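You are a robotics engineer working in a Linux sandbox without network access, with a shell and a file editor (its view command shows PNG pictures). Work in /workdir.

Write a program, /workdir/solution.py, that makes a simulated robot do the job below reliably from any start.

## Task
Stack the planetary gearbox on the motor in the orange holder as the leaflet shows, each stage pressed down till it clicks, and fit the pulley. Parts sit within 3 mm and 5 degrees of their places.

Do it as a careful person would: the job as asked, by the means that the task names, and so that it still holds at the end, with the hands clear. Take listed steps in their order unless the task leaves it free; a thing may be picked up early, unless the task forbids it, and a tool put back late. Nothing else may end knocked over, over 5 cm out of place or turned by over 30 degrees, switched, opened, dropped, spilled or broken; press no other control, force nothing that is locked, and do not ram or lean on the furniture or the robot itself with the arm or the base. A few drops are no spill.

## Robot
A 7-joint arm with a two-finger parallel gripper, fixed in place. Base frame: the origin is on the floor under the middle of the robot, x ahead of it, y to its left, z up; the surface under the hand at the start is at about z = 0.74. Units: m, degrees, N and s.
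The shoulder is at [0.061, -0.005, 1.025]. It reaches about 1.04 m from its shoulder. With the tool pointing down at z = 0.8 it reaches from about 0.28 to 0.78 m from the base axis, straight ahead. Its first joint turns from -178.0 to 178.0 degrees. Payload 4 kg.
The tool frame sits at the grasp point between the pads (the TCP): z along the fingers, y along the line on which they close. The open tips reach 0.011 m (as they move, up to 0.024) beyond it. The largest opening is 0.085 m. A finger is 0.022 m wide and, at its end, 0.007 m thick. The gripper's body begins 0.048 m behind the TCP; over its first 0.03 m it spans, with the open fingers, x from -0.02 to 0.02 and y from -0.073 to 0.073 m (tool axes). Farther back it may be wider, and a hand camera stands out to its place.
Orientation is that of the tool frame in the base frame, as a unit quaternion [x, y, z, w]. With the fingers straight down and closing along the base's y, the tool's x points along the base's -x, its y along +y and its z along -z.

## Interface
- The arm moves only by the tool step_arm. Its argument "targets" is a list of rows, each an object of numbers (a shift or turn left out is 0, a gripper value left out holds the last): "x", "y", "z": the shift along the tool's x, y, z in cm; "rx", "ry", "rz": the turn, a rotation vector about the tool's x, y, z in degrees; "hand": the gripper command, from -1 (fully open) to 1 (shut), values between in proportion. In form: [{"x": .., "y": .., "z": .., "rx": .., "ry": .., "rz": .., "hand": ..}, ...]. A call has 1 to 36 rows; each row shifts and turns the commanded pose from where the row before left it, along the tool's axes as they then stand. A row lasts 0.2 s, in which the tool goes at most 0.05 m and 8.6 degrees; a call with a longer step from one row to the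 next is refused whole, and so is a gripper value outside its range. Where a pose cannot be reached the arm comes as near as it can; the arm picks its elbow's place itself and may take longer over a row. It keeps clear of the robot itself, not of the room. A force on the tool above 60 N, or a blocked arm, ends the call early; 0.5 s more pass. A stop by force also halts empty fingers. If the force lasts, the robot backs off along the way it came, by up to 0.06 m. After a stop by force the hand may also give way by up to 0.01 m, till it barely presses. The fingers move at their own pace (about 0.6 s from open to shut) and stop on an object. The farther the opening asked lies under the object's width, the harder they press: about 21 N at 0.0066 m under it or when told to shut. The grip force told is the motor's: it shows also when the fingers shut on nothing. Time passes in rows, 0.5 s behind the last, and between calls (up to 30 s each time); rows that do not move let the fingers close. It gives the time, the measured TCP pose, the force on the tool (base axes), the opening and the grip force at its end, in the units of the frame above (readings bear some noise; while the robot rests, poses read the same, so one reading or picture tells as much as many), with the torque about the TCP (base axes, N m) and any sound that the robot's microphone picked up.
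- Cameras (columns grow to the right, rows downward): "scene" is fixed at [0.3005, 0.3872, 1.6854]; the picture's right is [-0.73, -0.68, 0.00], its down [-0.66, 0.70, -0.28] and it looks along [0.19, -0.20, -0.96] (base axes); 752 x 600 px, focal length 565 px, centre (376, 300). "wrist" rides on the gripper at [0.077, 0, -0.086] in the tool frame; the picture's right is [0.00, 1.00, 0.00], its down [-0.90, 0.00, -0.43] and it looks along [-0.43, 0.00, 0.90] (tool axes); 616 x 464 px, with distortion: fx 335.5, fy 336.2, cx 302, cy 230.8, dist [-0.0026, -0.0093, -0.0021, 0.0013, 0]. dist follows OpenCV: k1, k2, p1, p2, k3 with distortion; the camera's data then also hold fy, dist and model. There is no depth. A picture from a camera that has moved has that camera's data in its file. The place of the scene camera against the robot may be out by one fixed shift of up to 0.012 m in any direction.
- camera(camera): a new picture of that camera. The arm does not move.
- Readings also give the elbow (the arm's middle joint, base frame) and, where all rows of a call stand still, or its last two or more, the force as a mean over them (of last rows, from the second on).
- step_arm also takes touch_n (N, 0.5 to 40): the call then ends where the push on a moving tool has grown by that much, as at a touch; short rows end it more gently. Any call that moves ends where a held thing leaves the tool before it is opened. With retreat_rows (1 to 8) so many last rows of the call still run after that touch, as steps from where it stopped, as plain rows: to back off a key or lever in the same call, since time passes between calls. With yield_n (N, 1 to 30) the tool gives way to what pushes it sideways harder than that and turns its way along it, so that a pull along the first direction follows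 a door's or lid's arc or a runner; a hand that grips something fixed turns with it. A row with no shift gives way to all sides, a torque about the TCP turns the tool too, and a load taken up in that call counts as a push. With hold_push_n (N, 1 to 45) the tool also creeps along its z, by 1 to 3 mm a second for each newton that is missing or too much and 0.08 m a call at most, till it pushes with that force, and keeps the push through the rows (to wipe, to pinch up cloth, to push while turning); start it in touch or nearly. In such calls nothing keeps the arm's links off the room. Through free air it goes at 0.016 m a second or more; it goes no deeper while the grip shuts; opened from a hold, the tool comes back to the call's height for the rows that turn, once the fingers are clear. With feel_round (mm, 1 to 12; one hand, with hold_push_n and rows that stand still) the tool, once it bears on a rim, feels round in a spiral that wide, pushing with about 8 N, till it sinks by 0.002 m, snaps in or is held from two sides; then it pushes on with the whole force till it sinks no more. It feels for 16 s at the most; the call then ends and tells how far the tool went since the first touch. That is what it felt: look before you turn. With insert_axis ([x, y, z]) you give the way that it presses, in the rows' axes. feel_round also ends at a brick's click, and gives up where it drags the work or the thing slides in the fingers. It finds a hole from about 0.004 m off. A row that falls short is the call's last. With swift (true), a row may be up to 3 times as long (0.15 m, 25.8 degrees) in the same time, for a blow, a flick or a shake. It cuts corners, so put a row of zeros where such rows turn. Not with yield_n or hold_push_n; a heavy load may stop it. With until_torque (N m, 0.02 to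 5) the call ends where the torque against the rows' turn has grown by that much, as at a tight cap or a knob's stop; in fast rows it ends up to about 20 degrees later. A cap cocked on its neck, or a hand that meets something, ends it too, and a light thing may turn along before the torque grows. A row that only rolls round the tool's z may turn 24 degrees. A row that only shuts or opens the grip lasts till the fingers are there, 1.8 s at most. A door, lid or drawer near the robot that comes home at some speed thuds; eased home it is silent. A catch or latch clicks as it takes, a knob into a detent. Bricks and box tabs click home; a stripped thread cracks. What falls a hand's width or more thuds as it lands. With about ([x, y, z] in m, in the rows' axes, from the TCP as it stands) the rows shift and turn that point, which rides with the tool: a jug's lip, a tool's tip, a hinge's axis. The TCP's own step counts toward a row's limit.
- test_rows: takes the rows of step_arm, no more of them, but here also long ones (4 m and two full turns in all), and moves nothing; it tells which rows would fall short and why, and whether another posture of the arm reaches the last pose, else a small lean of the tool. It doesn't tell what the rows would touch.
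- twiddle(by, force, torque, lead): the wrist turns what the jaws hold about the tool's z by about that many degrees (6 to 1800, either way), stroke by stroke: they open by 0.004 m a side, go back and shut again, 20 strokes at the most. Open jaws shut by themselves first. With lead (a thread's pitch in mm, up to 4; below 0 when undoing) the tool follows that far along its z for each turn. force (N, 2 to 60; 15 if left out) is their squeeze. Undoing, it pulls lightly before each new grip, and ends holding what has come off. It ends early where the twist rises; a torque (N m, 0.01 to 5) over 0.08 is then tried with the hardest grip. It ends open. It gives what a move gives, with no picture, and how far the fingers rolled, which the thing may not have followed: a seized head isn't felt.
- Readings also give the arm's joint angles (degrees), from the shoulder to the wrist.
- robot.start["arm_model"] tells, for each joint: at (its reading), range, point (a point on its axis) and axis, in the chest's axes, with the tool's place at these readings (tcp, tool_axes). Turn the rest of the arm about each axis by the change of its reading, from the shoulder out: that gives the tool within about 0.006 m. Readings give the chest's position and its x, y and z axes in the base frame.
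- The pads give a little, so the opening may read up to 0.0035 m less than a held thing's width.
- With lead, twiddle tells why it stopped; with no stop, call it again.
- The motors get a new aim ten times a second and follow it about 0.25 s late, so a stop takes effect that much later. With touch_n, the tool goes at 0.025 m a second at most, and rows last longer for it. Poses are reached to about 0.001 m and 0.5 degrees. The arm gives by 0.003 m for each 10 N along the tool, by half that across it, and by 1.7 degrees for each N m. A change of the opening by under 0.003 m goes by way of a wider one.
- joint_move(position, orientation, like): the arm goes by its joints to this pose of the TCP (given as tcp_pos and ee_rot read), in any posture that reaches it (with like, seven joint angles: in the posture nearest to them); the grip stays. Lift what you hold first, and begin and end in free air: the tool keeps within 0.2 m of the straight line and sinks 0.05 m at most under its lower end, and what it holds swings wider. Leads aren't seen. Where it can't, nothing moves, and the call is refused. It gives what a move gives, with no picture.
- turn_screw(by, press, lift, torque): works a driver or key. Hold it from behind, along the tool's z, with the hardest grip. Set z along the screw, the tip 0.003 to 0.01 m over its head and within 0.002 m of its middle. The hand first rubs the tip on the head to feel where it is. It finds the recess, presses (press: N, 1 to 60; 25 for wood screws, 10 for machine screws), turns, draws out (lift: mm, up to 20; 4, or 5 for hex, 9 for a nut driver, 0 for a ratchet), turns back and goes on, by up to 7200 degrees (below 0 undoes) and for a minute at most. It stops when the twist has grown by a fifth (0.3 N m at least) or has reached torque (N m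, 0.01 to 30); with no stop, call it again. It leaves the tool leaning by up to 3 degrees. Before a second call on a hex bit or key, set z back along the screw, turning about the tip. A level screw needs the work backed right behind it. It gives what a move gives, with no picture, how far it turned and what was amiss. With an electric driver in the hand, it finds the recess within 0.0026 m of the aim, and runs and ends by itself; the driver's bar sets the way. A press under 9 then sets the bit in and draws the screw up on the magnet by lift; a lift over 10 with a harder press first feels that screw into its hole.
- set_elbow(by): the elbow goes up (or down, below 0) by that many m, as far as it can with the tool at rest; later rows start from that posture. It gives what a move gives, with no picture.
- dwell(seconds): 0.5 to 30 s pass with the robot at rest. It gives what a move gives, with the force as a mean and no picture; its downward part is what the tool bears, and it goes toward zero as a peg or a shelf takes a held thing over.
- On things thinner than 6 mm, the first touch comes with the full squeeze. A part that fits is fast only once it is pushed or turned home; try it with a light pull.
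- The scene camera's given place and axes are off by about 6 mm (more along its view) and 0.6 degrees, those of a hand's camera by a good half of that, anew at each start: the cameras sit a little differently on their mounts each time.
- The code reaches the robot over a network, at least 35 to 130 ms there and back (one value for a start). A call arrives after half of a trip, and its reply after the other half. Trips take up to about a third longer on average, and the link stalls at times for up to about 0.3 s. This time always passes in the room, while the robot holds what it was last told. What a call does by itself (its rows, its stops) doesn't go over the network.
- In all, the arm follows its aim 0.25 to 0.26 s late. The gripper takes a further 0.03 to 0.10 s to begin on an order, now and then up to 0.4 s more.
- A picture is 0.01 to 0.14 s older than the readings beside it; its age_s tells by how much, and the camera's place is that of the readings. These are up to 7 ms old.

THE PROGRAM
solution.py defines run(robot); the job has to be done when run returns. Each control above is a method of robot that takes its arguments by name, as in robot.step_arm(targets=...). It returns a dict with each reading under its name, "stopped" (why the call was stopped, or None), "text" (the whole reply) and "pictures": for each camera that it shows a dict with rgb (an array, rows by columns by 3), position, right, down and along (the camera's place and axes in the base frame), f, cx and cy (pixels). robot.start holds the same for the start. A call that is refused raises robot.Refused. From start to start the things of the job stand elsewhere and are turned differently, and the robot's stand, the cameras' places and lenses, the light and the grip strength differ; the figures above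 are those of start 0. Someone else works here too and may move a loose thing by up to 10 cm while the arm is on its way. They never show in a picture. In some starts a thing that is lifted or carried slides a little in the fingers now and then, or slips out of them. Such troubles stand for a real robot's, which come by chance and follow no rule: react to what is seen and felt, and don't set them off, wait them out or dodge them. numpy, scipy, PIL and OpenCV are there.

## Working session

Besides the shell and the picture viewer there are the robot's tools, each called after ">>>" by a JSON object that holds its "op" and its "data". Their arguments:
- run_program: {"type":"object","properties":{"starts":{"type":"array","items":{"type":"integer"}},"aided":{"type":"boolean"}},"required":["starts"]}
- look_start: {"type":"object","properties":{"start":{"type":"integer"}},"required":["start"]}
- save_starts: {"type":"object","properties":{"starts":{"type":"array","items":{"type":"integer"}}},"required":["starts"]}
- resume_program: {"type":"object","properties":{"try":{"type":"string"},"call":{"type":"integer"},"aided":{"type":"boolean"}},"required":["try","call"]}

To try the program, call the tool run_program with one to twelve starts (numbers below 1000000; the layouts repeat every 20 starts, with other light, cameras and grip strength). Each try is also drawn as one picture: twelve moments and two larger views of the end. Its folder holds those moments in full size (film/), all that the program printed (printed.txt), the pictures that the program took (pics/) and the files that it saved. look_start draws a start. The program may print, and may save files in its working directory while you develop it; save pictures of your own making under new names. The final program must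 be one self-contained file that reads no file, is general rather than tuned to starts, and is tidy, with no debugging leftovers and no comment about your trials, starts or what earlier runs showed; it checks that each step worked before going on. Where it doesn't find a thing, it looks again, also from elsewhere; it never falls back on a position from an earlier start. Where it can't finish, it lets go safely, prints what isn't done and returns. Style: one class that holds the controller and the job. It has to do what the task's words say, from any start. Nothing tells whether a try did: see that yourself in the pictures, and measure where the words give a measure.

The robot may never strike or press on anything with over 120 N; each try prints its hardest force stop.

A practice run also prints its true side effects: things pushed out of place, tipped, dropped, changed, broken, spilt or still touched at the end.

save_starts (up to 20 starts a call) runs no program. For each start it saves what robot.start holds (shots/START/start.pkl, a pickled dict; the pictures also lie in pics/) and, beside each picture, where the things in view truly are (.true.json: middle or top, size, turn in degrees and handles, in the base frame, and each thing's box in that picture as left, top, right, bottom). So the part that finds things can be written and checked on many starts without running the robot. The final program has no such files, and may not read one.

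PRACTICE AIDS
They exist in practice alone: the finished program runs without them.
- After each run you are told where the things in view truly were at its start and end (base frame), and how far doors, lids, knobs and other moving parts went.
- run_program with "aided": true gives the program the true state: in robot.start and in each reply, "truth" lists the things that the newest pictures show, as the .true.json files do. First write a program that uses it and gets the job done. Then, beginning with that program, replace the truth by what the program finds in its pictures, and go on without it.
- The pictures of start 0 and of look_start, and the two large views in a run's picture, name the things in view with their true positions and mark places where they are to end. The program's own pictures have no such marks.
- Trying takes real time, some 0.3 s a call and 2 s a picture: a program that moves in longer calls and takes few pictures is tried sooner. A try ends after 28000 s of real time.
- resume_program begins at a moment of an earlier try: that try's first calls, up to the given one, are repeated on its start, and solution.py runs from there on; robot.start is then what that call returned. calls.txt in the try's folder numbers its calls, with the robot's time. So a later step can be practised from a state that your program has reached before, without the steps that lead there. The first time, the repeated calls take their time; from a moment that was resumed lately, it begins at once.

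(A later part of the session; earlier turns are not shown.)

```bash
cd /workdir && cat src/vis.py
```

```text
import itertools

import cv2
import numpy as np
from numpy.linalg import inv, norm
from scipy.spatial.transform import Rotation

# Units are metres, degrees and newtons; twists hold radians. Poses are 4x4 matrices.

# ------------------------------------------------------------------ geometry


def pose(position, yaw=0.0):
    """Pose of an upright frame."""
    c, s = np.cos(np.radians(yaw)), np.sin(np.radians(yaw))
    return np.array([[c, -s, 0, position[0]], [s, c, 0, position[1]], [0, 0, 1, position[2]], [0, 0, 0, 1.0]])


def nudge(twist):
    """Pose made of a shift and a rotation vector."""
    T = np.eye(4)
    T[:3, :3] = Rotation.from_rotvec(twist[3:]).as_matrix()
    T[:3, 3] = twist[:3]
    return T


def twist_of(T):
    return np.r_[T[:3, 3], Rotation.from_matrix(T[:3, :3]).as_rotvec()]


def apply(T, points):
    return points @ T[:3, :3].T + T[:3, 3]


def yaw_of(T):
    return np.degrees(np.arctan2(T[1, 0], T[0, 0]))


def wrap(angle, period=360.0):
    return (angle + period / 2) % period - period / 2


def spread(limit, step):
    return np.arange(-round(limit / step), round(limit / step) + 1) * step


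# -------------------------------------------------------------------- models
# A part's frame sits in the middle of its top face. An edge is a row of point (3),
# normal (3, pointing off the face) and a flag that tells if a side wall hangs below it.


def circle_edges(radius, z=0.0, outward=1, wall=0, count=40):
    a = np.linspace(0, 2 * np.pi, count, endpoint=False)
    n = np.c_[np.cos(a), np.sin(a), 0 * a]
    return np.c_[n * radius + [0, 0, z], n * outward, np.full(count, wall)]


def polygon_edges(sides, apothem, half_length, z=0.0, outward=1, wall=0, count=15):
    t = np.linspace(-half_length, half_length, count)
    side = np.c_[t, 0 * t + apothem, 0 * t + z]
    turns = [pose([0, 0, 0], 360.0 * k / sides) for k in range(sides)]
    return np.vstack([np.c_[apply(T, side), np.tile(T[:3, 1] * outward, (count, 1)), np.full(count, wall)]
                      for T in turns])


def plate_edges(half=0.025, corner=0.006):
    arcs = circle_edges(corner, wall=1, count=16)[np.arange(16) % 4 > 0]
    arcs[:, :2] += np.sign(arcs[:, :2]) * (half - corner)
    return np.vstack([polygon_edges(4, half, half - corner, wall=1), arcs])


LEAFLET_HALF, LEAFLET_LENGTH = 0.21, 0.297
LEAFLET_SLOPE = np.array([0, 0.45, 0.893])


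def leaflet_edges():
    """The leaflet's frame sits in the middle of its lower edge, with y to the back."""
    across, up = np.array([1.0, 0, 0]), LEAFLET_SLOPE
    rows = [[*(t * across), *-up, 0] for t in spread(0.2, 0.02)]
    rows += [[*(s * LEAFLET_HALF * across + t * up), *(s * across), 0]
             for s in (-1, 1) for t in np.linspace(0.02, 0.28, 8)]
    return np.array(rows)


def whiteness(r, g, b):
    return np.minimum(np.minimum(r, g), b)


def stage_model(signal):
    edges = np.vstack([plate_edges(), circle_edges(0.0207, outward=-1), circle_edges(0.019)])
    return dict(edges=edges, posts=PINS, signal=signal, rings=[(0, 0.024, 1), (0.036, 0.042, -1)],
                height=0.020, width=0.050, period=90)


# posts: x, y, radius and height of what stands on the face; signal: what sets the face off
# from its surroundings; rings: a round pattern of that signal (from radius, to radius, weight).
PINS = [(0.0177, 0.0177, 0.0028, 0.007), (-0.0177, -0.0177, 0.0028, 0.007), (0, 0, 0.007, 0.007)]
MODELS = {
    "motor": dict(edges=plate_edges(), posts=PINS, signal=whiteness, rings=[(0.009, 0.023, 1), (0.036, 0.042, -1)],
                  height=0.080, width=0.050, period=90),
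    "blue stage": stage_model(lambda r, g, b: b - (r + g) / 2),
    "red stage": stage_model(lambda r, g, b: r - g - np.abs(g - b)),
    "green stage": stage_model(lambda r, g, b: g - (r + b) / 2),
    "output stage": dict(edges=np.vstack([plate_edges(), circle_edges(0.0113, 0.002, outward=-1)]),
                         posts=[(0, 0, 0.0078, 0.028)], signal=whiteness,
                         rings=[(0, 0.011, -0.4), (0.015, 0.024, 1), (0.036, 0.042, -0.6)],
                         height=0.020, width=0.050, period=90),
    "pulley": dict(edges=np.vstack([circle_edges(0.021, wall=1, count=60),
                                    polygon_edges(6, 0.0065, 0.0028, outward=-1, count=7)]),
                   posts=[], signal=lambda r, g, b: np.minimum(r, g),
                   rings=[(0, 0.005, -0.5), (0.009, 0.019, 1), (0.024, 0.030, -0.5)],
                   height=0.018, width=0.042, period=60),
}
LEAFLET = dict(edges=leaflet_edges(), signal=whiteness)

# -------------------------------------------------------------------- vision
# mount is the correction of the camera's given pose, in the camera's own frame.


def make_view(picture, rows=None):
    """A picture with its colour cast taken out, cut to its upper rows, and its camera's data."""
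    rgb = picture["rgb"].astype(np.float32)
    pixels = rgb[::4, ::4].reshape(-1, 3) + 1
    cast = np.median(pixels / pixels.mean(1, keepdims=True), axis=0)
    T = pose(picture["position"])
    T[:3, :3] = Rotation.from_matrix(np.c_[picture["right"], picture["down"], picture["along"]]).as_matrix()
    return dict(rgb=cv2.GaussianBlur(rgb / cast, (0, 0), 0.6)[:rows], T=T,
                f=np.array([picture["f"], picture.get("fy", picture["f"])]),
                c=np.array([picture["cx"], picture["cy"]]), dist=np.array(picture.get("dist", np.zeros(5))))


def project(view, points):
    """Pixels of points given in the camera's frame."""
    depth = np.maximum(points[..., 2], 1e-3)
    x, y = np.clip(points[..., 0] / depth, -1.5, 1.5), np.clip(points[..., 1] / depth, -1.5, 1.5)
    k1, k2, p1, p2, k3 = view["dist"]
    r = x * x + y * y
    g = 1 + r * (k1 + r * (k2 + r * k3))
    xy = np.stack([x * g + 2 * p1 * x * y + p2 * (r + 2 * x * x), y * g + p1 * (r + 2 * y * y) + 2 * p2 * x * y], -1)
    return xy * view["f"] + view["c"]


def sample(image, pixels):
    """Image values at pixels (of any shape); NaN outside the picture."""
    flat = pixels.reshape(-1, 2).astype(np.float32)
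    grid = np.pad(flat, ((0, 512 - len(flat) % 512), (0, 0))).reshape(-1, 512, 2)
    values = cv2.remap(image, grid, None, cv2.INTER_LINEAR, borderValue=(np.nan,) * 4)
    return values.reshape(-1, *image.shape[2:])[:len(flat)].reshape(pixels.shape[:-1] + image.shape[2:])


def signal_of(view, model):
    return model["signal"](*cv2.split(view["rgb"]))


def contrast(views, model, poses, mount, gap):
    """For each pose, how much the face's signal falls across the model's edges."""
    edges, poses = model["edges"], np.asarray(poses)
    probes = np.vstack([edges[:, :3] - gap * edges[:, 3:6], edges[:, :3] + gap * edges[:, 3:6]])
    score = np.zeros(len(poses))
    for view in views:
        signal = signal_of(view, model)
        for first in range(0, len(poses), 2000):
            C = inv(view["T"] @ mount) @ poses[first:first + 2000]
            values = sample(signal, project(view, probes @ C[:, :3, :3].transpose(0, 2, 1) + C[:, None, :3, 3]))
            fall = np.nan_to_num(values[:, :len(edges)] - values[:, len(edges):])
            score[first:first + 2000] += np.tanh(fall / 60).mean(1)
    return score / len(views)


def search(views, model, poses, mount, gap=0.001):
    return poses[int(np.argmax(contrast(views, model, poses, mount, gap)))]


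def shifted(T, xs, ys, yaws):
    return [T @ pose([x, y, 0], yaw) for x, y, yaw in itertools.product(xs, ys, yaws)]


def blobs(view, model, centre, radius, mount, count=4):
    """The places round centre, at its height, that look most like the model's round pattern."""
    cell = 0.0015
    axis = spread(radius + 0.042, cell)
    grid = np.stack([*np.meshgrid(axis, axis), np.zeros((len(axis),) * 2)], -1) + centre
    plan = sample(signal_of(view, model), project(view, apply(inv(view["T"] @ mount), grid)))
    seen = np.isfinite(plan)
    if not seen.any():
        return []
    r = np.hypot(*np.meshgrid(spread(0.042, cell), spread(0.042, cell)))
    masks = [((r >= low) & (r <= high), weight) for low, high, weight in model["rings"]]
    kernel = sum(weight * mask / mask.sum() for mask, weight in masks)
    response = cv2.filter2D(np.where(seen, plan, np.median(plan[seen])), -1, kernel)
    response[~seen | (norm(grid - centre, axis=2) > radius)] = 0
    peaks = np.argwhere((response == cv2.dilate(response, np.ones((21, 21)))) & (response > 12))
    return [grid[i, j] for i, j in sorted(peaks, key=lambda p: -response[p[0], p[1]])[:count]]


def visible_edges(model, in_camera):
    """The model's edges that are neither behind a post nor blurred into their own side wall."""
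    edges = model["edges"]
    ray = inv(in_camera)[:3, 3] - edges[:, :3]
    facing = (ray * edges[:, 3:6]).sum(1) / norm(ray, axis=1)
    keep = (edges[:, 6] == 0) | (facing < 0.01) | (facing > 0.14)
    for x, y, radius, height in model["posts"]:
        run = ray[:, :2] * ((height - edges[:, 2]) / ray[:, 2])[:, None]
        to_post = np.array([x, y]) - edges[:, :2]
        along = np.clip((to_post * run).sum(1) / ((run * run).sum(1) + 1e-12), 0, 1)
        keep &= norm(to_post - along[:, None] * run, axis=1) > radius
    return edges[keep]


def face_colour(view, model, in_camera):
    edges = model["edges"]
    colours = sample(view["rgb"], project(view, apply(in_camera, edges[:, :3] - 0.002 * edges[:, 3:6])))
    colours = colours[np.isfinite(colours[:, 0])]
    return np.median(colours, axis=0) if len(colours) else np.zeros(3, np.float32)


def measure_edges(view, model, in_camera, reach):
    """Seeks each edge within reach pixels. For those found it gives the model point, the
    pixels that it crosses per metre along the camera's axes, and its offset in pixels;
    last comes the share of the edges that lie where the model has them."""
    edges = visible_edges(model, in_camera)
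    points = apply(in_camera, edges[:, :3])
    normals = edges[:, 3:6] @ in_camera[:3, :3].T
    pixels = project(view, points)
    tangent = project(view, points + 1e-4 * np.cross(in_camera[:3, 2], normals)) - pixels
    across = np.c_[tangent[:, 1], -tangent[:, 0]] / (norm(tangent, axis=1)[:, None] + 1e-12)
    across *= np.sign(((project(view, points + 1e-4 * normals) - pixels) * across).sum(1))[:, None]
    steps = spread(reach + 1, 0.25)
    profile = sample(view["rgb"], pixels[:, None] + steps[:, None] * across[:, None])
    unlike = np.nan_to_num(norm(profile - face_colour(view, model, in_camera), axis=2))
    rise, steps = unlike[:, 6:] - unlike[:, :-6], steps[3:-3]
    best = (rise * np.exp(-0.5 * (steps / reach) ** 2)).argmax(1)
    strength = rise[np.arange(len(best)), best]
    peak = np.clip(rise - 0.6 * strength[:, None], 0, None) * (np.abs(steps - steps[best][:, None]) < 1.6)
    offset = (peak * steps).sum(1) / (peak.sum(1) + 1e-9)
    found = (strength > 12) & (np.abs(steps[best]) < reach) & np.isfinite(profile).all((1, 2))
    scaled = across * view["f"]
    slopes = np.c_[scaled, -(scaled * points[:, :2]).sum(1) / points[:, 2]] / points[:, 2:]
    return edges[found, :3], slopes[found], offset[found], np.mean(found & (np.abs(offset) < 1.0))


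UPRIGHT = np.array([0.1, 0.1, 0.1, 1e-6, 1e-6, 1])
ON_TABLE = np.array([0.1, 0.1, 3e-4, 1e-6, 1e-6, 1])
FIXED = np.full(6, 1e-7)


def fit(views, models, poses, mount, freedom, mount_freedom=FIXED, reaches=(4, 3, 2, 2, 2)):
    """Fits the poses of parts, and the camera's mount, to the edges in the views. A freedom is
    the spread of a twist. Each part also has a swell: the pixels by which blur and glare widen
    its face. Gives the poses, the mount and, by part and view, the share of edges in place."""
    start = [*poses, mount]
    now = list(start)
    prior = np.concatenate([np.r_[0.3 / freedom, 1.0]] * len(poses) + [0.3 / mount_freedom]) ** 2
    for reach in reaches:
        J, error, shares = [], [], np.zeros((len(poses), len(views)))
        for (i, model), (k, view) in itertools.product(enumerate(models), enumerate(views)):
            in_camera = inv(view["T"] @ now[-1]) @ now[i]
            points, slopes, offsets, shares[i, k] = measure_edges(view, model, in_camera, reach)
            if len(views) == 1 or shares[i, k] > 0.5 or (reach > 2 and len(points) > 0.4 * len(model["edges"])):
                local = slopes @ in_camera[:3, :3]
                rows = np.zeros((len(points), len(prior)))
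                rows[:, 7 * i:7 * i + 7] = np.c_[local, np.cross(points, local), np.ones(len(points))]
                rows[:, -6:] = -np.c_[slopes, np.cross(apply(in_camera, points), slopes)]
                J.append(rows)
                error.append(-offsets)
        if not J:
            break
        J, error, step = np.vstack(J), np.concatenate(error), np.zeros(len(prior))
        moved = np.concatenate([np.r_[twist_of(inv(a) @ b), 0] for a, b in zip(start, now)])[:-1]
        for _ in range(6):
            weighted = J.T * 0.2 / (1 + ((error + J @ step) / (0.25 * reach)) ** 2)
            step = -np.linalg.solve(weighted @ J + np.diag(prior), weighted @ error + prior * moved)
        now = [T @ nudge(step[7 * i:7 * i + 6]) for i, T in enumerate(now)]
    return now[:-1], now[-1], shares


def keyed(views, name, T, mount):
    """Of a square part's two quarter turns, the one that its pins or its hex shaft show,
    and by what factor it is the clearer one."""
    if name == "pulley":
        return T, np.inf
    if name == "output stage":
        edges = polygon_edges(6, 0.0052, 0.0018, z=0.028, count=5)
    else:
        edges = np.vstack([circle_edges(0.0022, 0.004, count=16) + [x, y, 0, 0, 0, 0, 0] for x, y, *_ in PINS[:2]])
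    turns, evidence = [T, T @ pose([0, 0, 0], 90)], np.full(2, 1e-6)
    lines = edges[:, None, :3] + spread(0.0009, 0.0003)[:, None] * edges[:, None, 3:6]
    for view, (k, turn) in itertools.product(views, enumerate(turns)):
        colours = sample(view["rgb"], project(view, apply(inv(view["T"] @ mount) @ turn, lines)))
        evidence[k] += np.nansum(np.diff(colours, axis=1) ** 2)
    return turns[int(evidence.argmax())], evidence.max() / evidence.min()


def detect(view, name, centre, radius, mount, freedom=ON_TABLE):
    """The likely poses of the named part round centre, each with its score, best first."""
    model, found = MODELS[name], []
    for place in blobs(view, model, np.asarray(centre, float), radius, mount):
        near = spread(0.0045, 0.0015)
        T = search([view], model, shifted(pose(place), near, near, np.arange(0, model["period"], 6)), mount)
        (T,), _, shares = fit([view], [model], [T], mount, freedom, reaches=(3, 2, 2))
        score = min(shares[0, 0], 2.5 * contrast([view], model, [T], mount, 0.001)[0])
        found.append((score, T))
    return sorted(found, key=lambda item: -item[0])


def orange_places(view, height):
    """Where things of the holder's colour and size stand at that height, likeliest first."""
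    hue, saturation, value = cv2.split(cv2.cvtColor(view["rgb"] / 255, cv2.COLOR_RGB2HSV))
    mask = ((hue > 12) & (hue < 32) & (saturation > 0.6) & (value > 0.3)).astype(np.uint8)
    count, labels, stats, centres = cv2.connectedComponentsWithStats(cv2.morphologyEx(mask, cv2.MORPH_OPEN, None))
    found = []
    for k in range(1, count):
        ray = view["T"][:3, :3] @ np.r_[(centres[k] - view["c"]) / view["f"], 1]
        depth = (height - view["T"][2, 3]) / min(ray[2], -1e-6)
        area, place = stats[k, cv2.CC_STAT_AREA] * (depth / view["f"][0]) ** 2, view["T"][:3, 3] + depth * ray
        if 2e-4 < area < 0.01 and 0.2 < norm(place[:2]) < 0.9:
            found.append((min(area, 0.002) * (saturation * value)[labels == k].mean() ** 2, place))
    return [place for _, place in sorted(found, key=lambda item: -item[0])]


def find_leaflet(views, foot):
    """The pose of the leaflet that stands somewhere behind foot, and its score."""
    outward = np.degrees(np.arctan2(foot[1], foot[0]))
    poses = [T for yaw in outward - 90 + spread(88, 4)
             for T in shifted(pose(foot, yaw), spread(0.3, 0.025), np.arange(0.04, 0.3, 0.012), [0])]
    T = search(views, LEAFLET, poses, np.eye(4), 0.015)
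    T = search(views, LEAFLET, shifted(T, spread(0.024, 0.004), spread(0.012, 0.003), spread(4, 1)), np.eye(4), 0.006)
    return T, contrast(views, LEAFLET, [T], np.eye(4), 0.012)[0]


def without_leaflet(view, leaflet, mount):
    """The view with the leaflet's drawings blanked out."""
    corners = np.array([[x, 0, 0] + t * LEAFLET_SLOPE for x in spread(0.19, 0.095) for t in (0.02, 0.1, 0.2, 0.29)])
    corners = apply(inv(view["T"] @ mount) @ leaflet, corners)
    pixels = project(view, corners[corners[:, 2] > 0.02]).astype(np.int32)
    rgb = view["rgb"].copy()
    if len(pixels) > 2:
        cv2.fillConvexPoly(rgb, cv2.convexHull(pixels), (np.nan,) * 3)
    return dict(view, rgb=rgb)
```

```bash
cd /workdir && cat src/dev.py src/exp1.py w/tools.py w/mont.py; cat runs/005_start9/printed.txt | cut -c1-220 | head -150
```

```text
# ======================= DEV ONLY
import pickle, traceback
np.set_printoptions(precision=2, suppress=True, linewidth=170)
class Spy:
    def __init__(s, robot):
        s.r = robot; s.start = robot.start; s.Refused = robot.Refused; s.log = []; s.last = robot.start; s.truth = {}; s.n = 0; s.job = None
        s.eat(robot.start)
    def eat(s, r):
        for x in r.get('truth') or []: s.truth[x['name']] = x
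    def __getattr__(s, name):
        def f(**kw):
            r = getattr(s.r, name)(**kw); s.eat(r); s.n += 1
            if name == 'camera':
                j = s.job
                st = sys._getframe(1); names = []
                while st is not None and len(names) < 4: names.append(st.f_code.co_name); st = st.f_back
                s.log.append((names[1] + '/' + names[2], dict(pictures=r['pictures'], truth=r.get('truth'), tool=j.tool.copy(), mount=j.mount.copy(), held=j.held,
                    grip=getattr(j, 'grip', None), motor=j.motor, parts=dict(j.parts), fitted=list(j.fitted), leaflet=j.leaflet, table=j.table, n=s.n, width=j.opening)))
            elif 'text' in r:
                extra = [l for l in r['text'].split('\n') if not l.startswith(('t:', 'tcp_pos', 'ee_rot', 'force', 'mean force', 'wrist_torque', 'width', 'finger_force', 'joint', 'elbow', 'chest'))]
                if extra: print('   [%d t=%.1f]' % (s.n, r.get('t', -1)), ' | '.join(extra))
            return r
        return f
import sys
def run(robot):
    spy = Spy(robot); j = GearboxJob(spy); spy.job = j
    def show(tag, seat):
        e = twist_of(inv(seat) @ j.tool @ j.grip)
        print(tag, 'pos', e[:3]*1000, 'rot', np.degrees(e[3:]), 'F', j.reply.get('mean force', j.reply['force']), 'T', j.reply['wrist_torque'], 'w', j.opening, j.reply['finger_force'], 'n', spy.n)
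    try:
        views = j.survey(); print('joints', j.reply['joint angles'], list(j.parts))
        j.calibrate(views)
        print('motor', j.motor[:3,3]*1000, yaw_of(j.motor), spy.truth.get('arm motor'))
        for k, T in j.parts.items(): print(k, T[:3,3]*1000, yaw_of(T))
        for name in ORDER:
            for attempt in range(3):
                try:
                    j.pick(name)
                    seat = j.seat(name); post = 0.026 if name == 'pulley' else 0.007
                    tool = seat @ inv(j.grip)
                    j.travel(pose([0,0,post+0.02]) @ tool @ pose([-0.05,0,0]))
                    v = j.look(None); j.measure_grip(v)
                    under = j.fitted[-1] if j.fitted else 'motor'
                    (T,), _, sh = fit([dict(v, rgb=v['rgb'][:220])], [MODELS[under]], [j.stack_top()], j.mount, ON_TABLE)
                    print('top', twist_of(inv(j.stack_top()) @ T)*[1e3,1e3,1e3,57.3,57.3,57.3], sh)
                    j.travel(pose([0,0,post+0.02]) @ seat @ inv(j.grip))
                    j.measure_grip(j.look(None))
                    break
                except Trouble as t:
                    print('TROUBLE', t)
                    if j.held: j.parts[name] = pose([*j.tool[:2,3], 0.76], yaw_of(j.tool @ j.grip))
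                    j.held = None; j.open_to(0.07)
            hover = pose([0,0,post+0.003]) @ seat @ inv(j.grip)
            j.glide(hover, 0.005); j.settle(hover, 0.0004); show('hover', seat)
            for i in range(int(post*1000)+22):
                j.step([dict(z=0.1), {}, {}]); show('  down', seat)
                if j.reply['mean force'][2] > 42 or 'click' in j.reply['text']: break
            j.measure_grip(j.look(None)); show('end', seat)
            j.open_to(0.066); j.held = None; j.fitted.append(name)
            j.glide(pose([0,0,0.06]) @ j.tool); j.look(None)
            print([x for x in spy.log[-1][1]['truth'] if x['name'][:3] in (name[:3], 'too' if name == 'pulley' else '')])
    except Exception: traceback.print_exc(file=sys.stdout)
    pickle.dump(spy.log, open('log.pkl', 'wb'))
import sys,pickle; sys.path.insert(0,'src')
from vis import *
np.set_printoptions(precision=3,suppress=True,linewidth=160)
def rect(v,mount,P,half=0.035,n=420,z=0):
    g=(np.arange(n)-(n-1)/2)*2*half/n; X=np.stack([*np.meshgrid(g,-g),np.full((n,n),z)],-1)
    return np.nan_to_num(sample(v['rgb'],project(v,apply(inv(v['T']@mount)@P,X)))).clip(0,255).astype(np.uint8)[:,:,::-1].copy()
def overlay(v,model,C,n=420,half=0.04,meas=True):
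    c=project(v,C[:3,3]); s=v['f'][0]*half/C[2,3]; k=n/2/s
    M=np.array([[k,0,n/2-k*c[0]],[0,k,n/2-k*c[1]]])
    im=cv2.warpAffine(v['rgb'].clip(0,255).astype(np.uint8)[:,:,::-1],M,(n,n),flags=cv2.INTER_CUBIC).copy()
    e=visible_edges(model,C)
    for p in project(v,apply(C,e[:,:3])): cv2.circle(im,tuple(np.round((M@[*p,1])*16).astype(int)),16,(0,255,0),-1,cv2.LINE_AA,4)
    return im
def grid(ims,cols,name='w/z.png'):
    ims=list(ims)
    while len(ims)%cols: ims.append(ims[0]*0)
    cv2.imwrite(name,np.vstack([np.hstack(ims[i:i+cols]) for i in range(0,len(ims),cols)]))
import pickle, sys, numpy as np, cv2
L=pickle.load(open(sys.argv[1],'rb'))
idx=[int(a) for a in sys.argv[2].split(',')] if len(sys.argv)>2 else range(len(L))
cols=int(sys.argv[3]) if len(sys.argv)>3 else 3
ims=[]
for i in idx:
    tag,r=L[i]
    p=r['pictures'] if 'pictures' in r else {'w':r}
    p=list(p.values())[0]
    im=cv2.resize(p['rgb'][:,:,::-1],(616,464)).copy()
    cv2.putText(im,f'{i} {tag}',(5,20),0,0.6,(0,255,255),2); ims.append(im)
while len(ims)%cols: ims.append(ims[0]*0)
cv2.imwrite('w/z.png',np.vstack([np.hstack(ims[i:i+cols]) for i in range(0,len(ims),cols)]))
joints [-64.0, 17.0, -33.6, 81.5, 9.5, 84.2, 40.7] ['blue stage', 'red stage', 'output stage', 'pulley', 'green stage']
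calib [-2.75  3.72 -1.23 -3.62 -0.34  1.65] 0.7397452489786746 820.1278810287415 [0.68 0.85 0.64 0.74 1.   0.86 0.91 0.81 0.89 0.95]
motor [ 402.94 -246.63  819.75] 44.906918062473025 {'name': 'arm motor', 'centre': [0.403, -0.248, 0.785], 'size': [0.06, 0.06, 0.083], 'yaw': -135.0, 'tilt': 0, 'foot_top_z': [0.744, 0.827]}
blue stage [476.82 -31.65 759.86] 9.38011039669116
red stage [ 240.67 -312.14  760.33] 64.35425196529569
output stage [ 319.49 -353.36  760.2 ] 61.93995509864242
pulley [ 379.27 -151.45  757.33] 36.17659996212931
green stage [431.04 -97.65 759.65] 36.74439391476676
grasp blue stage room 0.0188 roll 14
grasp blue stage room 0.0188 roll 14
keyed blue stage 882.9948135244265
grasp blue stage room 0.0188 roll 14
grip blue stage [-1.72 -0.76  5.59] change [-0.07 -0.88 -0.4 ] [-1.79 -0.71  0.55] [0.81] 0.05
grip blue stage [-2.29 -0.63  5.65] change [-0.33 -0.75 -0.1 ] [-0.58  0.12  0.05] [0.69] 0.05
top [ 0.01  0.07  0.07  0.   -0.    0.06] [[0.83]]
grip blue stage [-2.36 -0.52  5.55] change [ 0.4  -0.03  0.16] [-0.07  0.11 -0.09] [0.71] 0.05
hover pos [ 0.18  0.24 10.05] rot [ 0.17 -0.36  0.14] F [0.23, 0.05, -1.21] T [-0.03, 0.03, 0.0] w 0.05 43.0 n 41
  down pos [0.25 0.31 8.75] rot [ 0.17 -0.36  0.14] F [-0.21, 0.01, -0.62] T [-0.03, -0.01, 0.0] w 0.05 43.2 n 42
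  down pos [0.25 0.31 8.45] rot [ 0.17 -0.36  0.14] F [0.1, -0.17, -1.15] T [-0.02, 0.0, -0.01] w 0.05 42.9 n 43
  down pos [ 0.47 -0.05  7.95] rot [ 0.06 -0.4   0.14] F [0.26, 0.05, -0.74] T [0.02, 0.03, 0.04] w 0.05 42.8 n 44
  down pos [ 0.32 -0.61  6.85] rot [ 0.17 -0.36  0.14] F [-0.09, 0.49, -0.88] T [-0.01, -0.01, -0.03] w 0.05 42.8 n 45
  down pos [ 0.34 -0.9   6.65] rot [ 0.11 -0.51  0.15] F [-0.07, -0.41, 1.84] T [0.08, 0.01, 0.01] w 0.05 42.7 n 46
  down pos [ 0.34 -0.76  6.65] rot [ 0.11 -0.51  0.15] F [0.55, -1.29, 4.59] T [0.1, 0.03, -0.02] w 0.05 43.0 n 47
  down pos [ 0.41 -0.69  6.65] rot [ 0.11 -0.51  0.15] F [0.04, -0.9, 6.67] T [0.2, 0.0, 0.02] w 0.05 42.0 n 48
  down pos [ 0.43 -0.81  6.56] rot [ 0.3  -0.68  0.15] F [-0.73, 0.17, 9.28] T [0.28, 0.05, 0.02] w 0.05 42.8 n 49
  down pos [ 0.41 -0.67  6.56] rot [ 0.26 -0.57  0.15] F [-0.64, -0.73, 8.93] T [0.2, 0.06, -0.02] w 0.05 42.7 n 50
  down pos [ 0.5  -0.61  6.56] rot [ 0.19 -0.72  0.15] F [-0.79, -0.87, 10.73] T [0.31, 0.07, 0.04] w 0.05 43.0 n 51
  down pos [ 0.22 -0.61  6.16] rot [ 0.19 -0.72  0.15] F [-0.95, -0.57, 12.34] T [0.32, 0.06, 0.0] w 0.05 43.0 n 52
  down pos [ 0.35 -0.61  6.16] rot [ 0.15 -0.62  0.15] F [-2.2, -0.14, 15.0] T [0.24, 0.11, 0.01] w 0.05 42.6 n 53
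  down pos [ 0.41 -0.69  6.05] rot [ 0.11 -0.51  0.15] F [-2.49, 0.34, 17.35] T [0.23, 0.08, -0.01] w 0.05 42.6 n 54
  down pos [ 0.47 -0.76  6.05] rot [ 0.06 -0.4   0.14] F [-2.99, 0.6, 19.05] T [0.19, 0.15, 0.01] w 0.05 42.5 n 55
  down pos [ 0.54 -0.83  6.05] rot [ 0.06 -0.4   0.14] F [-2.67, 0.58, 18.77] T [0.16, 0.12, 0.0] w 0.05 42.8 n 56
  down pos [ 0.61 -0.92  5.94] rot [-0.09 -0.34  0.14] F [-3.46, 0.8, 20.96] T [0.19, 0.11, -0.02] w 0.05 42.9 n 57
  down pos [ 0.66 -1.29  6.04] rot [-0.28 -0.17  0.14] F [-4.57, 2.34, 24.56] T [0.05, 0.23, 0.01] w 0.05 42.7 n 58
  down pos [ 0.72 -1.5   5.73] rot [-0.32 -0.07  0.25] F [-4.79, 2.32, 26.25] T [-0.01, 0.18, 0.03] w 0.05 42.8 n 59
  down pos [ 0.79 -1.72  5.63] rot [-0.32 -0.07  0.25] F [-5.08, 2.69, 27.14] T [-0.05, 0.2, 0.03] w 0.05 42.9 n 60
  down pos [ 1.23 -2.29  3.33] rot [-0.39 -0.22  0.14] F [-3.87, 2.34, 24.56] T [0.0, 0.14, 0.0] w 0.05 43.0 n 61
  down pos [ 1.23 -2.43  3.33] rot [-0.39 -0.22  0.25] F [-3.51, 3.36, 24.98] T [0.0, 0.15, 0.02] w 0.05 42.8 n 62
  down pos [ 1.29 -2.66  2.92] rot [-0.58 -0.05  0.14] F [-3.15, 2.12, 27.47] T [-0.07, 0.17, 0.05] w 0.05 43.1 n 63
  down pos [ 1.36 -2.73  2.82] rot [-0.58 -0.05  0.14] F [-3.4, 2.58, 28.33] T [-0.1, 0.2, 0.0] w 0.05 42.7 n 64
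  down pos [ 1.36 -3.17  1.92] rot [-0.69 -0.09  0.14] F [-3.42, 2.79, 28.86] T [-0.09, 0.17, -0.03] w 0.05 42.9 n 65
  down pos [ 1.42 -3.37  1.22] rot [-0.62  0.06  0.14] F [-3.11, 2.63, 28.79] T [-0.12, 0.19, 0.0] w 0.05 42.4 n 66
  down pos [ 1.15 -3.66 -1.38] rot [-0.69 -0.09  0.14] F [-2.44, 1.24, 26.42] T [-0.09, 0.16, -0.02] w 0.05 42.1 n 67
  down pos [ 1.16 -3.81 -1.38] rot [-0.79 -0.14  0.14] F [-2.53, 1.35, 28.06] T [-0.09, 0.12, -0.02] w 0.05 42.0 n 68
  down pos [ 1.   -3.81 -2.18] rot [-0.73  0.01  0.14] F [-3.12, 1.68, 29.01] T [-0.15, 0.2, -0.02] w 0.05 42.5 n 69
  down pos [ 1.07 -4.02 -2.58] rot [-0.73  0.01  0.14] F [-2.89, 1.75, 28.64] T [-0.16, 0.18, -0.03] w 0.05 42.0 n 70
grip blue stage [-2.74 -0.44 -3.5 ] change [-0.83 -2.09 -0.67] [-0.38  0.08 -9.05] [0.75] 0.05
end pos [ 1.01 -3.31  6.44] rot [1.36 0.87 0.78] F [-2.89, 1.75, 28.64] T [-0.16, 0.18, -0.03] w 0.05 42.0 n 71
[{'name': 'blue gear stage', 'centre': [0.409, -0.25, 0.84], 'size': [0.05, 0.05, 0.027], 'yaw': -134.0, 'tilt': 12, 'foot_top_z': [0.819, 0.86]}]
grasp red stage room 0.0432 roll 34
grasp red stage room 0.0432 roll 34
keyed red stage 3340.8565457064265
grasp red stage room 0.0437 roll 34
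grip red stage [-0.49 -0.5   5.18] change [-0.05 -0.81 -0.48] [-0.62 -0.44  0.2 ] [0.91] 0.0502
grip red stage [-0.57 -0.23  4.7 ] change [-0.22 -0.09  0.88] [-0.08  0.27 -0.48] [0.76] 0.0502
top [ 0.65 -0.16 -0.07 -0.   -0.   -5.36] [[0.2]]
grip red stage [-0.72 -0.5   5.03] change [ 0.17  0.2  -0.28] [-0.15 -0.27  0.33] [0.78] 0.0502
hover pos [-0.33 -0.16  9.32] rot [-0.02 -0.34 -0.13] F [3.39, -0.27, 26.16] T [0.04, -0.21, -0.03] w 0.0502 42.9 n 97
  down pos [-0.54  0.07  9.12] rot [ 0.13 -0.4  -0.13] F [3.06, 0.27, 27.64] T [0.1, -0.21, 0.01] w 0.0502 42.4 n 98
  down pos [-0.4   0.08  9.02] rot [ 0.24 -0.36 -0.13] F [2.51, -0.42, 28.49] T [0.1, -0.15, 0.03] w 0.0502 42.8 n 99
  down pos [-0.46  0.28  8.02] rot [ 0.17 -0.51 -0.13] F [3.0, 0.18, 29.37] T [0.14, -0.19, 0.04] w 0.0502 42.3 n 100
  down pos [-0.26  0.36  7.32] rot [ 0.24 -0.36 -0.13] F [2.55, -0.11, 29.25] T [0.1, -0.16, 0.0] w 0.0502 42.1 n 101
  down pos [-0.18  0.28  7.02] rot [ 0.17 -0.51 -0.13] F [2.63, 0.6, 30.59] T [0.17, -0.19, 0.01] w 0.0502 42.4 n 102
  down pos [-0.18  0.15  6.82] rot [ 0.28 -0.46 -0.13] F [2.68, 1.4, 32.5] T [0.23, -0.16, 0.0] w 0.0502 42.7 n 103
  down pos [-0.1   0.1   6.22] rot [ 0.43 -0.52 -0.13] F [1.88, 1.72, 34.34] T [0.23, -0.11, -0.02] w 0.0502 43.1 n 104
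  down pos [ 0.26 -0.11  5.73] rot [ 0.47 -0.63 -0.12] F [1.79, 1.76, 36.58] T [0.35, -0.1, -0.02] w 0.0502 42.6 n 105
  down pos [ 0.68 -0.27  5.32] rot [ 0.32 -0.57 -0.13] F [2.15, 1.16, 36.7] T [0.28, -0.13, -0.03] w 0.0502 41.8 n 106
  down pos [ 0.9  -0.5   4.62] rot [ 0.11 -0.65  0.03] F [2.86, 1.84, 37.73] T [0.29, -0.14, 0.02] w 0.0502 43.0 n 107
  down pos [0.26 0.16 1.02] rot [ 0.32 -0.57 -0.23] F [2.62, 0.58, 33.14] T [0.31, -0.15, -0.06] w 0.0502 41.6 n 108
  down pos [0.33 0.09 0.92] rot [ 0.32 -0.57 -0.23] F [2.13, 0.63, 34.94] T [0.37, -0.12, -0.09] w 0.0498 41.8 n 109
  down pos [0.33 0.1  0.83] rot [ 0.47 -0.63 -0.23] F [2.34, 0.77, 34.95] T [0.41, -0.13, -0.12] w 0.0498 41.7 n 110
  down pos [0.27 0.02 0.73] rot [ 0.41 -0.78 -0.23] F [2.69, 1.08, 36.76] T [0.43, -0.14, -0.07] w 0.0498 42.0 n 111
  down pos [ 0.49 -0.19  0.63] rot [ 0.41 -0.78 -0.23] F [1.62, 0.92, 38.86] T [0.45, -0.12, -0.09] w 0.0498 41.8 n 112
  down pos [ 0.49 -0.33  0.53] rot [ 0.46 -0.88 -0.12] F [2.11, 1.33, 40.76] T [0.51, -0.09, -0.09] w 0.0498 42.1 n 113
  down pos [ 0.92 -0.47  0.53] rot [ 0.46 -0.88 -0.12] F [1.89, 1.92, 42.9] T [0.56, -0.09, -0.08] w 0.0498 41.9 n 114
grip red stage [ 0.49 -0.14 -6.37] change [-0.2   0.46 -1.09] [  1.21   0.36 -11.4 ] [0.72] 0.0498
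end pos [ 0.39 -1.6  11.93] rot [-0.02 -0.68  0.96] F [1.89, 1.92, 42.9] T [0.56, -0.09, -0.08] w 0.0498 41.9 n 115
[{'name': 'red gear stage', 'centre': [0.406, -0.249, 0.866], 'size': [0.05, 0.05, 0.027], 'yaw': -135.0, 'tilt': 1, 'foot_top_z': [0.852, 0.88]}]
grasp output stage room 0.0261 roll -64
grasp output stage room 0.0261 roll -64
keyed output stage 1.2949754085780965
grasp output stage room 0.0261 roll -64
grip output stage [-0.41  0.46  3.85] change [-0.1  -0.65  0.09] [-0.26  0.15 -0.04] [0.82] 0.0499
grip output stage [ 1.13 -0.5   3.37] change [ 0.   -0.73 -0.41] [ 1.54 -0.96 -0.47] [0.75] 0.0499
top [ 1.22 -1.01  0.15 -0.    0.    0.13] [[0.3]]
grip output stage [ 1.16 -0.38  3.74] change [-0.21  0.04  0.  ] [0.04 0.12 0.36] [0.74] 0.0499
hover pos [0.21 0.34 9.86] rot [ 0.32  0.22 -0.03] F [-0.23, -0.21, 28.31] T [-0.13, -0.12, -0.02] w 0.0499 42.2 n 140
  down pos [0.14 0.41 9.86] rot [ 0.32  0.22 -0.03] F [-0.03, -0.52, 28.46] T [-0.12, -0.12, 0.01] w 0.0499 41.9 n 141
  down pos [-0.07  0.63  9.46] rot [ 0.47  0.28 -0.03] F [0.36, 0.05, 29.84] T [-0.09, -0.15, -0.02] w 0.0499 41.9 n 142
  down pos [-1.    1.41  8.96] rot [0.62 0.34 0.07] F [1.35, -0.42, 30.75] T [-0.1, -0.16, -0.02] w 0.0499 42.3 n 143
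  down pos [-1.07  1.35  8.76] rot [0.77 0.41 0.07] F [2.11, -0.8, 31.3] T [-0.16, -0.21, 0.01] w 0.0499 41.9 n 144
  down pos [-1.64  1.78  8.16] rot [0.88 0.36 0.07] F [2.13, -0.86, 32.6] T [-0.16, -0.25, 0.03] w 0.0499 41.6 n 145
  down pos [-1.71  2.14  7.76] rot [0.92 0.47 0.18] F [2.76, 0.13, 35.03] T [-0.17, -0.28, -0.01] w 0.0499 41.7 n 146
  down pos [-1.71  2.14  7.36] rot [1.03 0.42 0.17] F [2.92, -1.08, 34.88] T [-0.19, -0.31, -0.03] w 0.0499 42.0 n 147
  down pos [-1.57  3.13  6.76] rot [1.03 0.42 0.17] F [3.26, -0.27, 35.96] T [-0.14, -0.3, 0.01] w 0.0499 41.4 n 148
  down pos [-1.36  3.36  6.26] rot [1.18 0.49 0.17] F [2.33, -1.23, 36.25] T [-0.17, -0.37, -0.02] w 0.0499 41.5 n 149
  down pos [-1.37  3.65  5.86] rot [1.33 0.55 0.06] F [1.74, -2.1, 38.19] T [-0.22, -0.4, 0.03] w 0.0498 41.9 n 150
  down pos [-1.23  3.81  5.66] rot [1.58 0.57 0.06] F [1.6, -1.26, 38.27] T [-0.23, -0.45, -0.05] w 0.0498 41.8 n 151
  down pos [-1.3   3.89  5.46] rot [1.73 0.63 0.06] F [1.42, -2.15, 40.16] T [-0.24, -0.51, 0.01] w 0.0498 41.4 n 152
  down pos [-1.37  3.97  4.96] rot [1.84 0.59 0.06] F [1.03, -2.38, 41.81] T [-0.25, -0.57, -0.02] w 0.0498 41.7 n 153
  down pos [-1.38  4.25  4.76] rot [1.88 0.69 0.06] F [1.46, -2.34, 41.9] T [-0.22, -0.58, -0.03] w 0.0498 41.4 n 154
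  down pos [-1.38  4.54  4.46] rot [2.03 0.75 0.05] F [0.95, -2.28, 43.76] T [-0.24, -0.66, -0.03] w 0.0498 42.0 n 155
grip output stage [-1.94 -0.3  -9.07] change [0.2  8.02 0.07] [ -3.1    0.08 -12.81] [0.8] 0.0498
end pos [ 2.24  4.3  17.13] rot [1.83 8.77 0.05] F [0.95, -2.28, 43.76] T [-0.24, -0.66, -0.03] w 0.0498 42.0 n 156
   [158 t=220.2] heard: thud
[{'name': 'output stage', 'centre': [0.477, -0.097, 0.765], 'size': [0.05, 0.05, 0.048], 'yaw': -146.0, 'tilt': 89, 'foot_top_z': [0.74, 0.791]}]
grasp pulley room 0.0098 roll 92
grasp pulley room 0.025 roll 95
keyed pulley inf
grasp pulley room 0.0251 roll 96
grip pulley [-0.23 -0.17  8.42] change [-0.26 -0.62  0.19] [-0.5  -0.28  0.05] [1.] 0.0419
grip pulley [-1.78  0.12  8.66] change [-1.24 -0.5  -0.37] [-1.56  0.29  0.24] [0.99] 0.0419
top [ 0.75  0.97  0.   -0.   -0.    0.87] [[0.17]]
grip pulley [-1.67  0.2   8.38] change [0.19 0.17 0.04] [ 0.11  0.08 -0.28] [0.97] 0.0419
hover pos [-0.14  0.29 29.05] rot [ 0.34  0.04 -0.21] F [-0.1, -0.07, -0.71] T [-0.04, 0.0, -0.01] w 0.0419 42.4 n 179
  down pos [ 0.07 -0.07 27.75] rot [ 0.34  0.04 -0.21] F [0.16, 0.25, -0.35] T [-0.04, 0.01, 0.01] w 0.0419 42.4 n 180
  down pos [-0.14  0.14 26.45] rot [ 0.34  0.04 -0.21] F [-0.24, 0.14, -0.44] T [0.02, -0.02, -0.03] w 0.0419 42.5 n 181
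  down pos [-0.21  0.07 25.25] rot [ 0.34  0.04 -0.21] F [0.19, 0.32, -0.51] T [-0.02, 0.02, -0.03] w 0.0419 42.6 n 182
  down pos [ 0.07 -0.07 24.05] rot [ 0.34  0.04 -0.21] F [-0.02, -0.28, -0.78] T [0.01, -0.03, 0.03] w 0.0419 42.4 n 183
  down pos [ 0.21  0.92 24.05] rot [ 0.34  0.04 -0.21] F [-0.05, -0.02, -0.41] T [0.0, -0.03, 0.0] w 0.0419 42.8 n 184
  down pos [ 0.14  0.99 22.95] rot [ 0.34  0.04 -0.21] F [-0.12, -0.33, -0.67] T [0.0, -0.02, 0.01] w 0.0419 42.8 n 185
  down pos [ 0.21  0.78 21.75] rot [ 0.34  0.04 -0.21] F [0.0, -0.16, -0.46] T [0.0, -0.01, -0.01] w 0.0419 43.1 n 186
  down pos [ 0.14  1.28 19.15] rot [ 0.34  0.04 -0.21] F [0.08, 0.3, -0.72] T [-0.01, -0.01, 0.02] w 0.0419 42.4 n 187
  down pos [ 0.14  1.28 19.25] rot [ 0.34  0.04 -0.21] F [0.12, 0.21, -0.76] T [0.01, 0.0, 0.03] w 0.0419 42.3 n 188
  down pos [-1.13  0.57 18.15] rot [ 0.34  0.04 -0.21] F [0.05, -0.39, -0.45] T [0.0, 0.01, -0.04] w 0.0419 42.1 n 189
  down pos [-1.13  0.71 17.25] rot [ 0.34  0.04 -0.21] F [0.14, 0.0, -0.54] T [0.02, 0.0, -0.03] w 0.0419 42.5 n 190
  down pos [-0.99  0.57 15.95] rot [ 0.34  0.04 -0.21] F [-0.16, 0.0, -0.89] T [-0.01, 0.02, -0.02] w 0.0419 42.8 n 191
  down pos [-0.92  0.64 15.95] rot [ 0.34  0.04 -0.21] F [-0.35, 0.07, -0.23] T [-0.04, 0.0, -0.02] w 0.0419 42.8 n 192
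  down pos [-1.13  0.71 14.85] rot [ 0.34  0.04 -0.21] F [-0.1, 0.07, -0.05] T [0.03, 0.0, 0.03] w 0.0419 42.9 n 193
  down pos [-1.13  0.85 13.45] rot [ 0.34  0.04 -0.21] F [-0.14, 0.5, -0.38] T [-0.01, -0.01, 0.01] w 0.0419 43.2 n 194
  down pos [-0.99  0.85 12.25] rot [ 0.34  0.04 -0.21] F [-0.03, 0.22, -0.88] T [0.03, 0.02, 0.04] w 0.0419 42.6 n 195
  down pos [-1.2   0.78 11.15] rot [ 0.34  0.04 -0.21] F [0.13, 0.14, -0.55] T [-0.01, -0.01, 0.02] w 0.0419 42.6 n 196
  down pos [-1.2   0.78 10.05] rot [ 0.34  0.04 -0.21] F [-0.23, -0.5, -0.64] T [0.01, -0.03, -0.01] w 0.0419 42.5 n 197
  down pos [0.   0.43 8.85] rot [ 0.34  0.04 -0.21] F [-0.51, -0.23, -0.45] T [-0.02, 0.0, 0.02] w 0.0419 42.2 n 198
  down pos [-0.35  0.64  7.65] rot [ 0.34  0.04 -0.21] F [-0.03, 0.11, -0.69] T [0.02, -0.01, 0.01] w 0.0419 43.1 n 199
  down pos [-0.07  0.5   6.75] rot [ 0.34  0.04 -0.21] F [-0.22, 0.3, -0.59] T [-0.01, 0.02, -0.04] w 0.0419 42.7 n 200
  down pos [0.   0.57 5.65] rot [ 0.34  0.04 -0.21] F [0.12, 0.04, -0.42] T [0.02, 0.0, 0.01] w 0.0419 43.2 n 201
  down pos [0.   0.57 5.75] rot [ 0.34  0.04 -0.21] F [-0.02, 0.11, -0.63] T [-0.03, 0.02, 0.01] w 0.0419 42.3 n 202
  down pos [0.07 0.64 4.35] rot [ 0.34  0.04 -0.21] F [0.42, 0.03, -0.37] T [0.0, 0.01, 0.02] w 0.0419 42.1 n 203
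  down pos [-0.35  0.78  2.85] rot [ 0.34  0.04 -0.21] F [-0.04, 0.34, -0.4] T [-0.01, -0.03, -0.06] w 0.0419 42.6 n 204
  down pos [-0.42  0.99  1.85] rot [ 0.34  0.04 -0.21] F [-0.14, 0.06, -0.49] T [0.05, -0.02, 0.0] w 0.0419 42.2 n 205
  down pos [-0.35  1.06  1.85] rot [ 0.34  0.04 -0.21] F [-0.26, -0.28, -0.07] T [-0.02, 0.05, -0.02] w 0.0419 43.0 n 206
  down pos [-0.42  0.99  0.55] rot [ 0.34  0.04 -0.21] F [0.0, 0.09, -0.36] T [0.01, 0.01, -0.03] w 0.0419 42.3 n 207
  down pos [-0.35  1.35 -0.65] rot [ 0.34  0.04 -0.21] F [-0.11, -0.16, -0.29] T [-0.02, -0.01, 0.0] w 0.0419 42.4 n 208
  down pos [-0.57  1.13 -1.85] rot [ 0.34  0.04 -0.21] F [0.07, 0.14, -0.44] T [0.01, -0.03, 0.02] w 0.0419 42.2 n 209
  down pos [-0.42  1.28 -3.25] rot [ 0.34  0.04 -0.21] F [0.06, 0.0, -0.61] T [0.0, -0.02, 0.02] w 0.0419 42.8 n 210
  down pos [-0.42  1.42 -3.15] rot [ 0.34  0.04 -0.21] F [-0.04, 0.06, -0.25] T [0.03, 0.02, 0.04] w 0.0419 42.3 n 211
  down pos [ 0.71  1.14 -4.45] rot [ 0.34  0.04 -0.21] F [-0.11, 0.09, -0.37] T [-0.03, 0.02, -0.01] w 0.0419 42.9 n 212
  down pos [ 0.57  0.99 -5.55] rot [ 0.34  0.04 -0.21] F [-0.26, 0.03, -0.35] T [-0.01, -0.03, 0.03] w 0.0419 42.4 n 213
  down pos [ 0.21  1.77 -5.75] rot [ 0.34  0.04 -0.21] F [0.42, -0.33, -0.37] T [0.01, -0.01, 0.01] w 0.0419 42.4 n 214
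```

View /workdir/runs/005_start9/film.png

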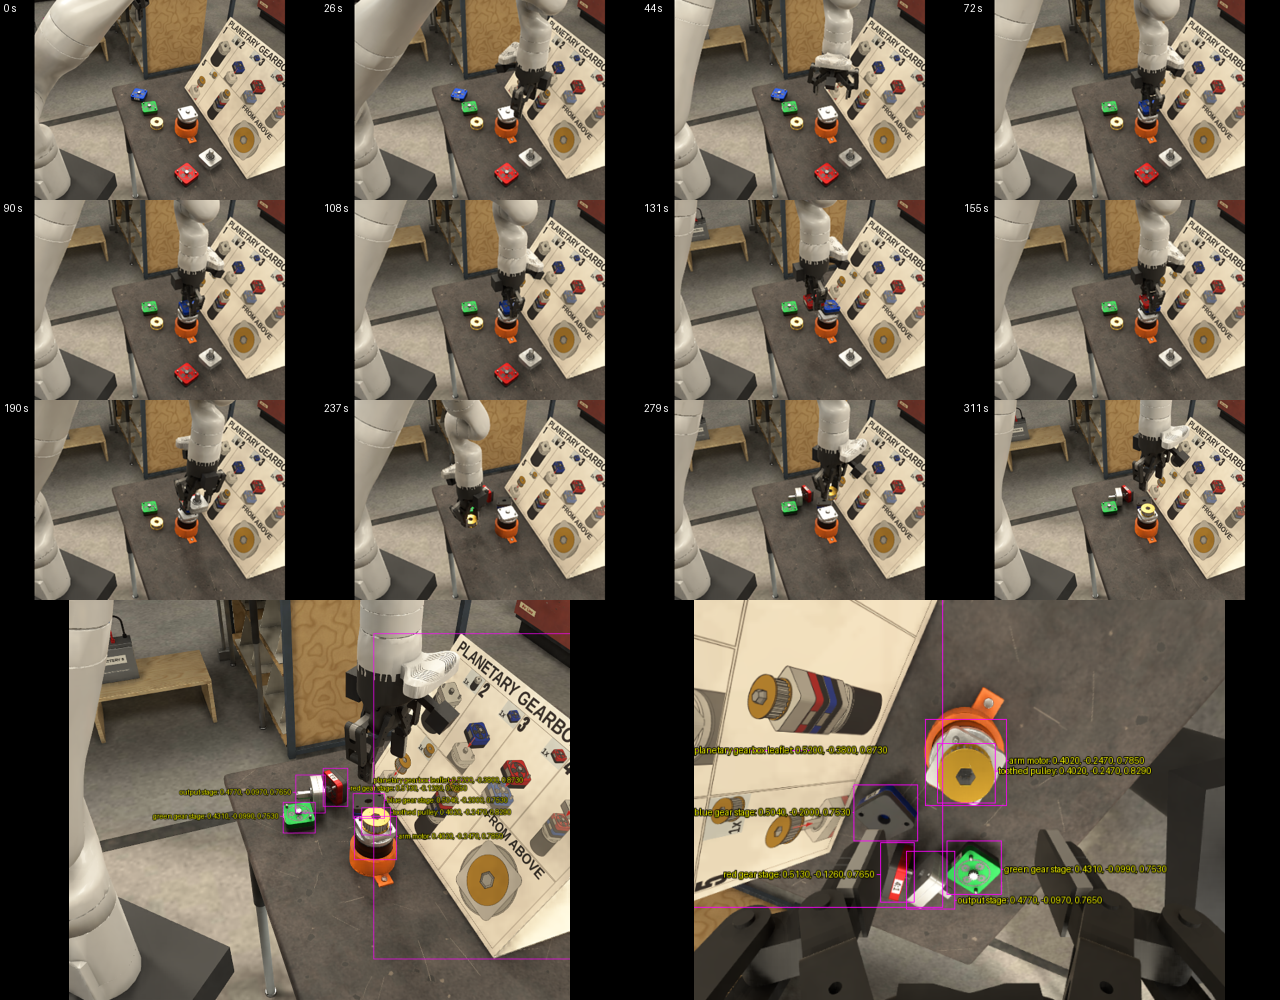

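```bash
cd /workdir && ls runs/005_start9 runs/005_start9/film; python3 -c "
import pickle
L=pickle.load(open('runs/005_start9/log.pkl','rb'))
for i,(t,r) in enumerate(L): print(i,t,r['n'],r['held'])
" | head -30; sed -n 30,46p runs/005_start9/calls.txt | cut -c1-200
```

```text
runs/005_start9:
calls.txt
film
film.png
log.pkl
pics
printed.txt
solution.py

runs/005_start9/film:
00_0s.png
01_26s.png
02_44s.png
03_72s.png
04_90s.png
05_108s.png
06_131s.png
07_155s.png
08_190s.png
09_237s.png
10_279s.png
11_311s.png
0 survey/run 3 None
1 survey/run 5 None
2 survey/run 7 None
3 calibrate/run 9 None
4 calibrate/run 11 None
5 calibrate/run 13 None
6 calibrate/run 15 None
7 calibrate/run 17 None
8 calibrate/run 19 None
9 calibrate/run 21 None
10 table_view/close_view 24 None
11 table_view/close_view 26 None
12 pick/run 30 None
13 pick/run 32 blue stage
14 run/<module> 35 blue stage
15 run/<module> 37 blue stage
16 run/<module> 71 blue stage
17 run/<module> 74 None
18 table_view/close_view 77 None
19 table_view/close_view 79 None
20 pick/run 82 None
21 pick/run 84 red stage
22 run/<module> 87 red stage
23 run/<module> 89 red stage
24 run/<module> 115 red stage
25 run/<module> 118 None
26 table_view/close_view 121 None
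27 table_view/close_view 123 None
28 pick/run 127 None
29 pick/run 129 output stage
30 60.1 s camera
31 61.6 s step_arm
32 61.7 s camera
33 63.8 s step_arm
34 67.4 s step_arm
35 67.5 s camera
36 69.2 s step_arm
37 69.4 s camera
38 71.3 s step_arm
39 72.5 s step_arm
40 73.6 s step_arm
41 74.8 s step_arm
42 76.0 s step_arm
43 77.2 s step_arm
44 78.3 s step_arm
45 79.5 s step_arm
46 80.7 s step_arm
```

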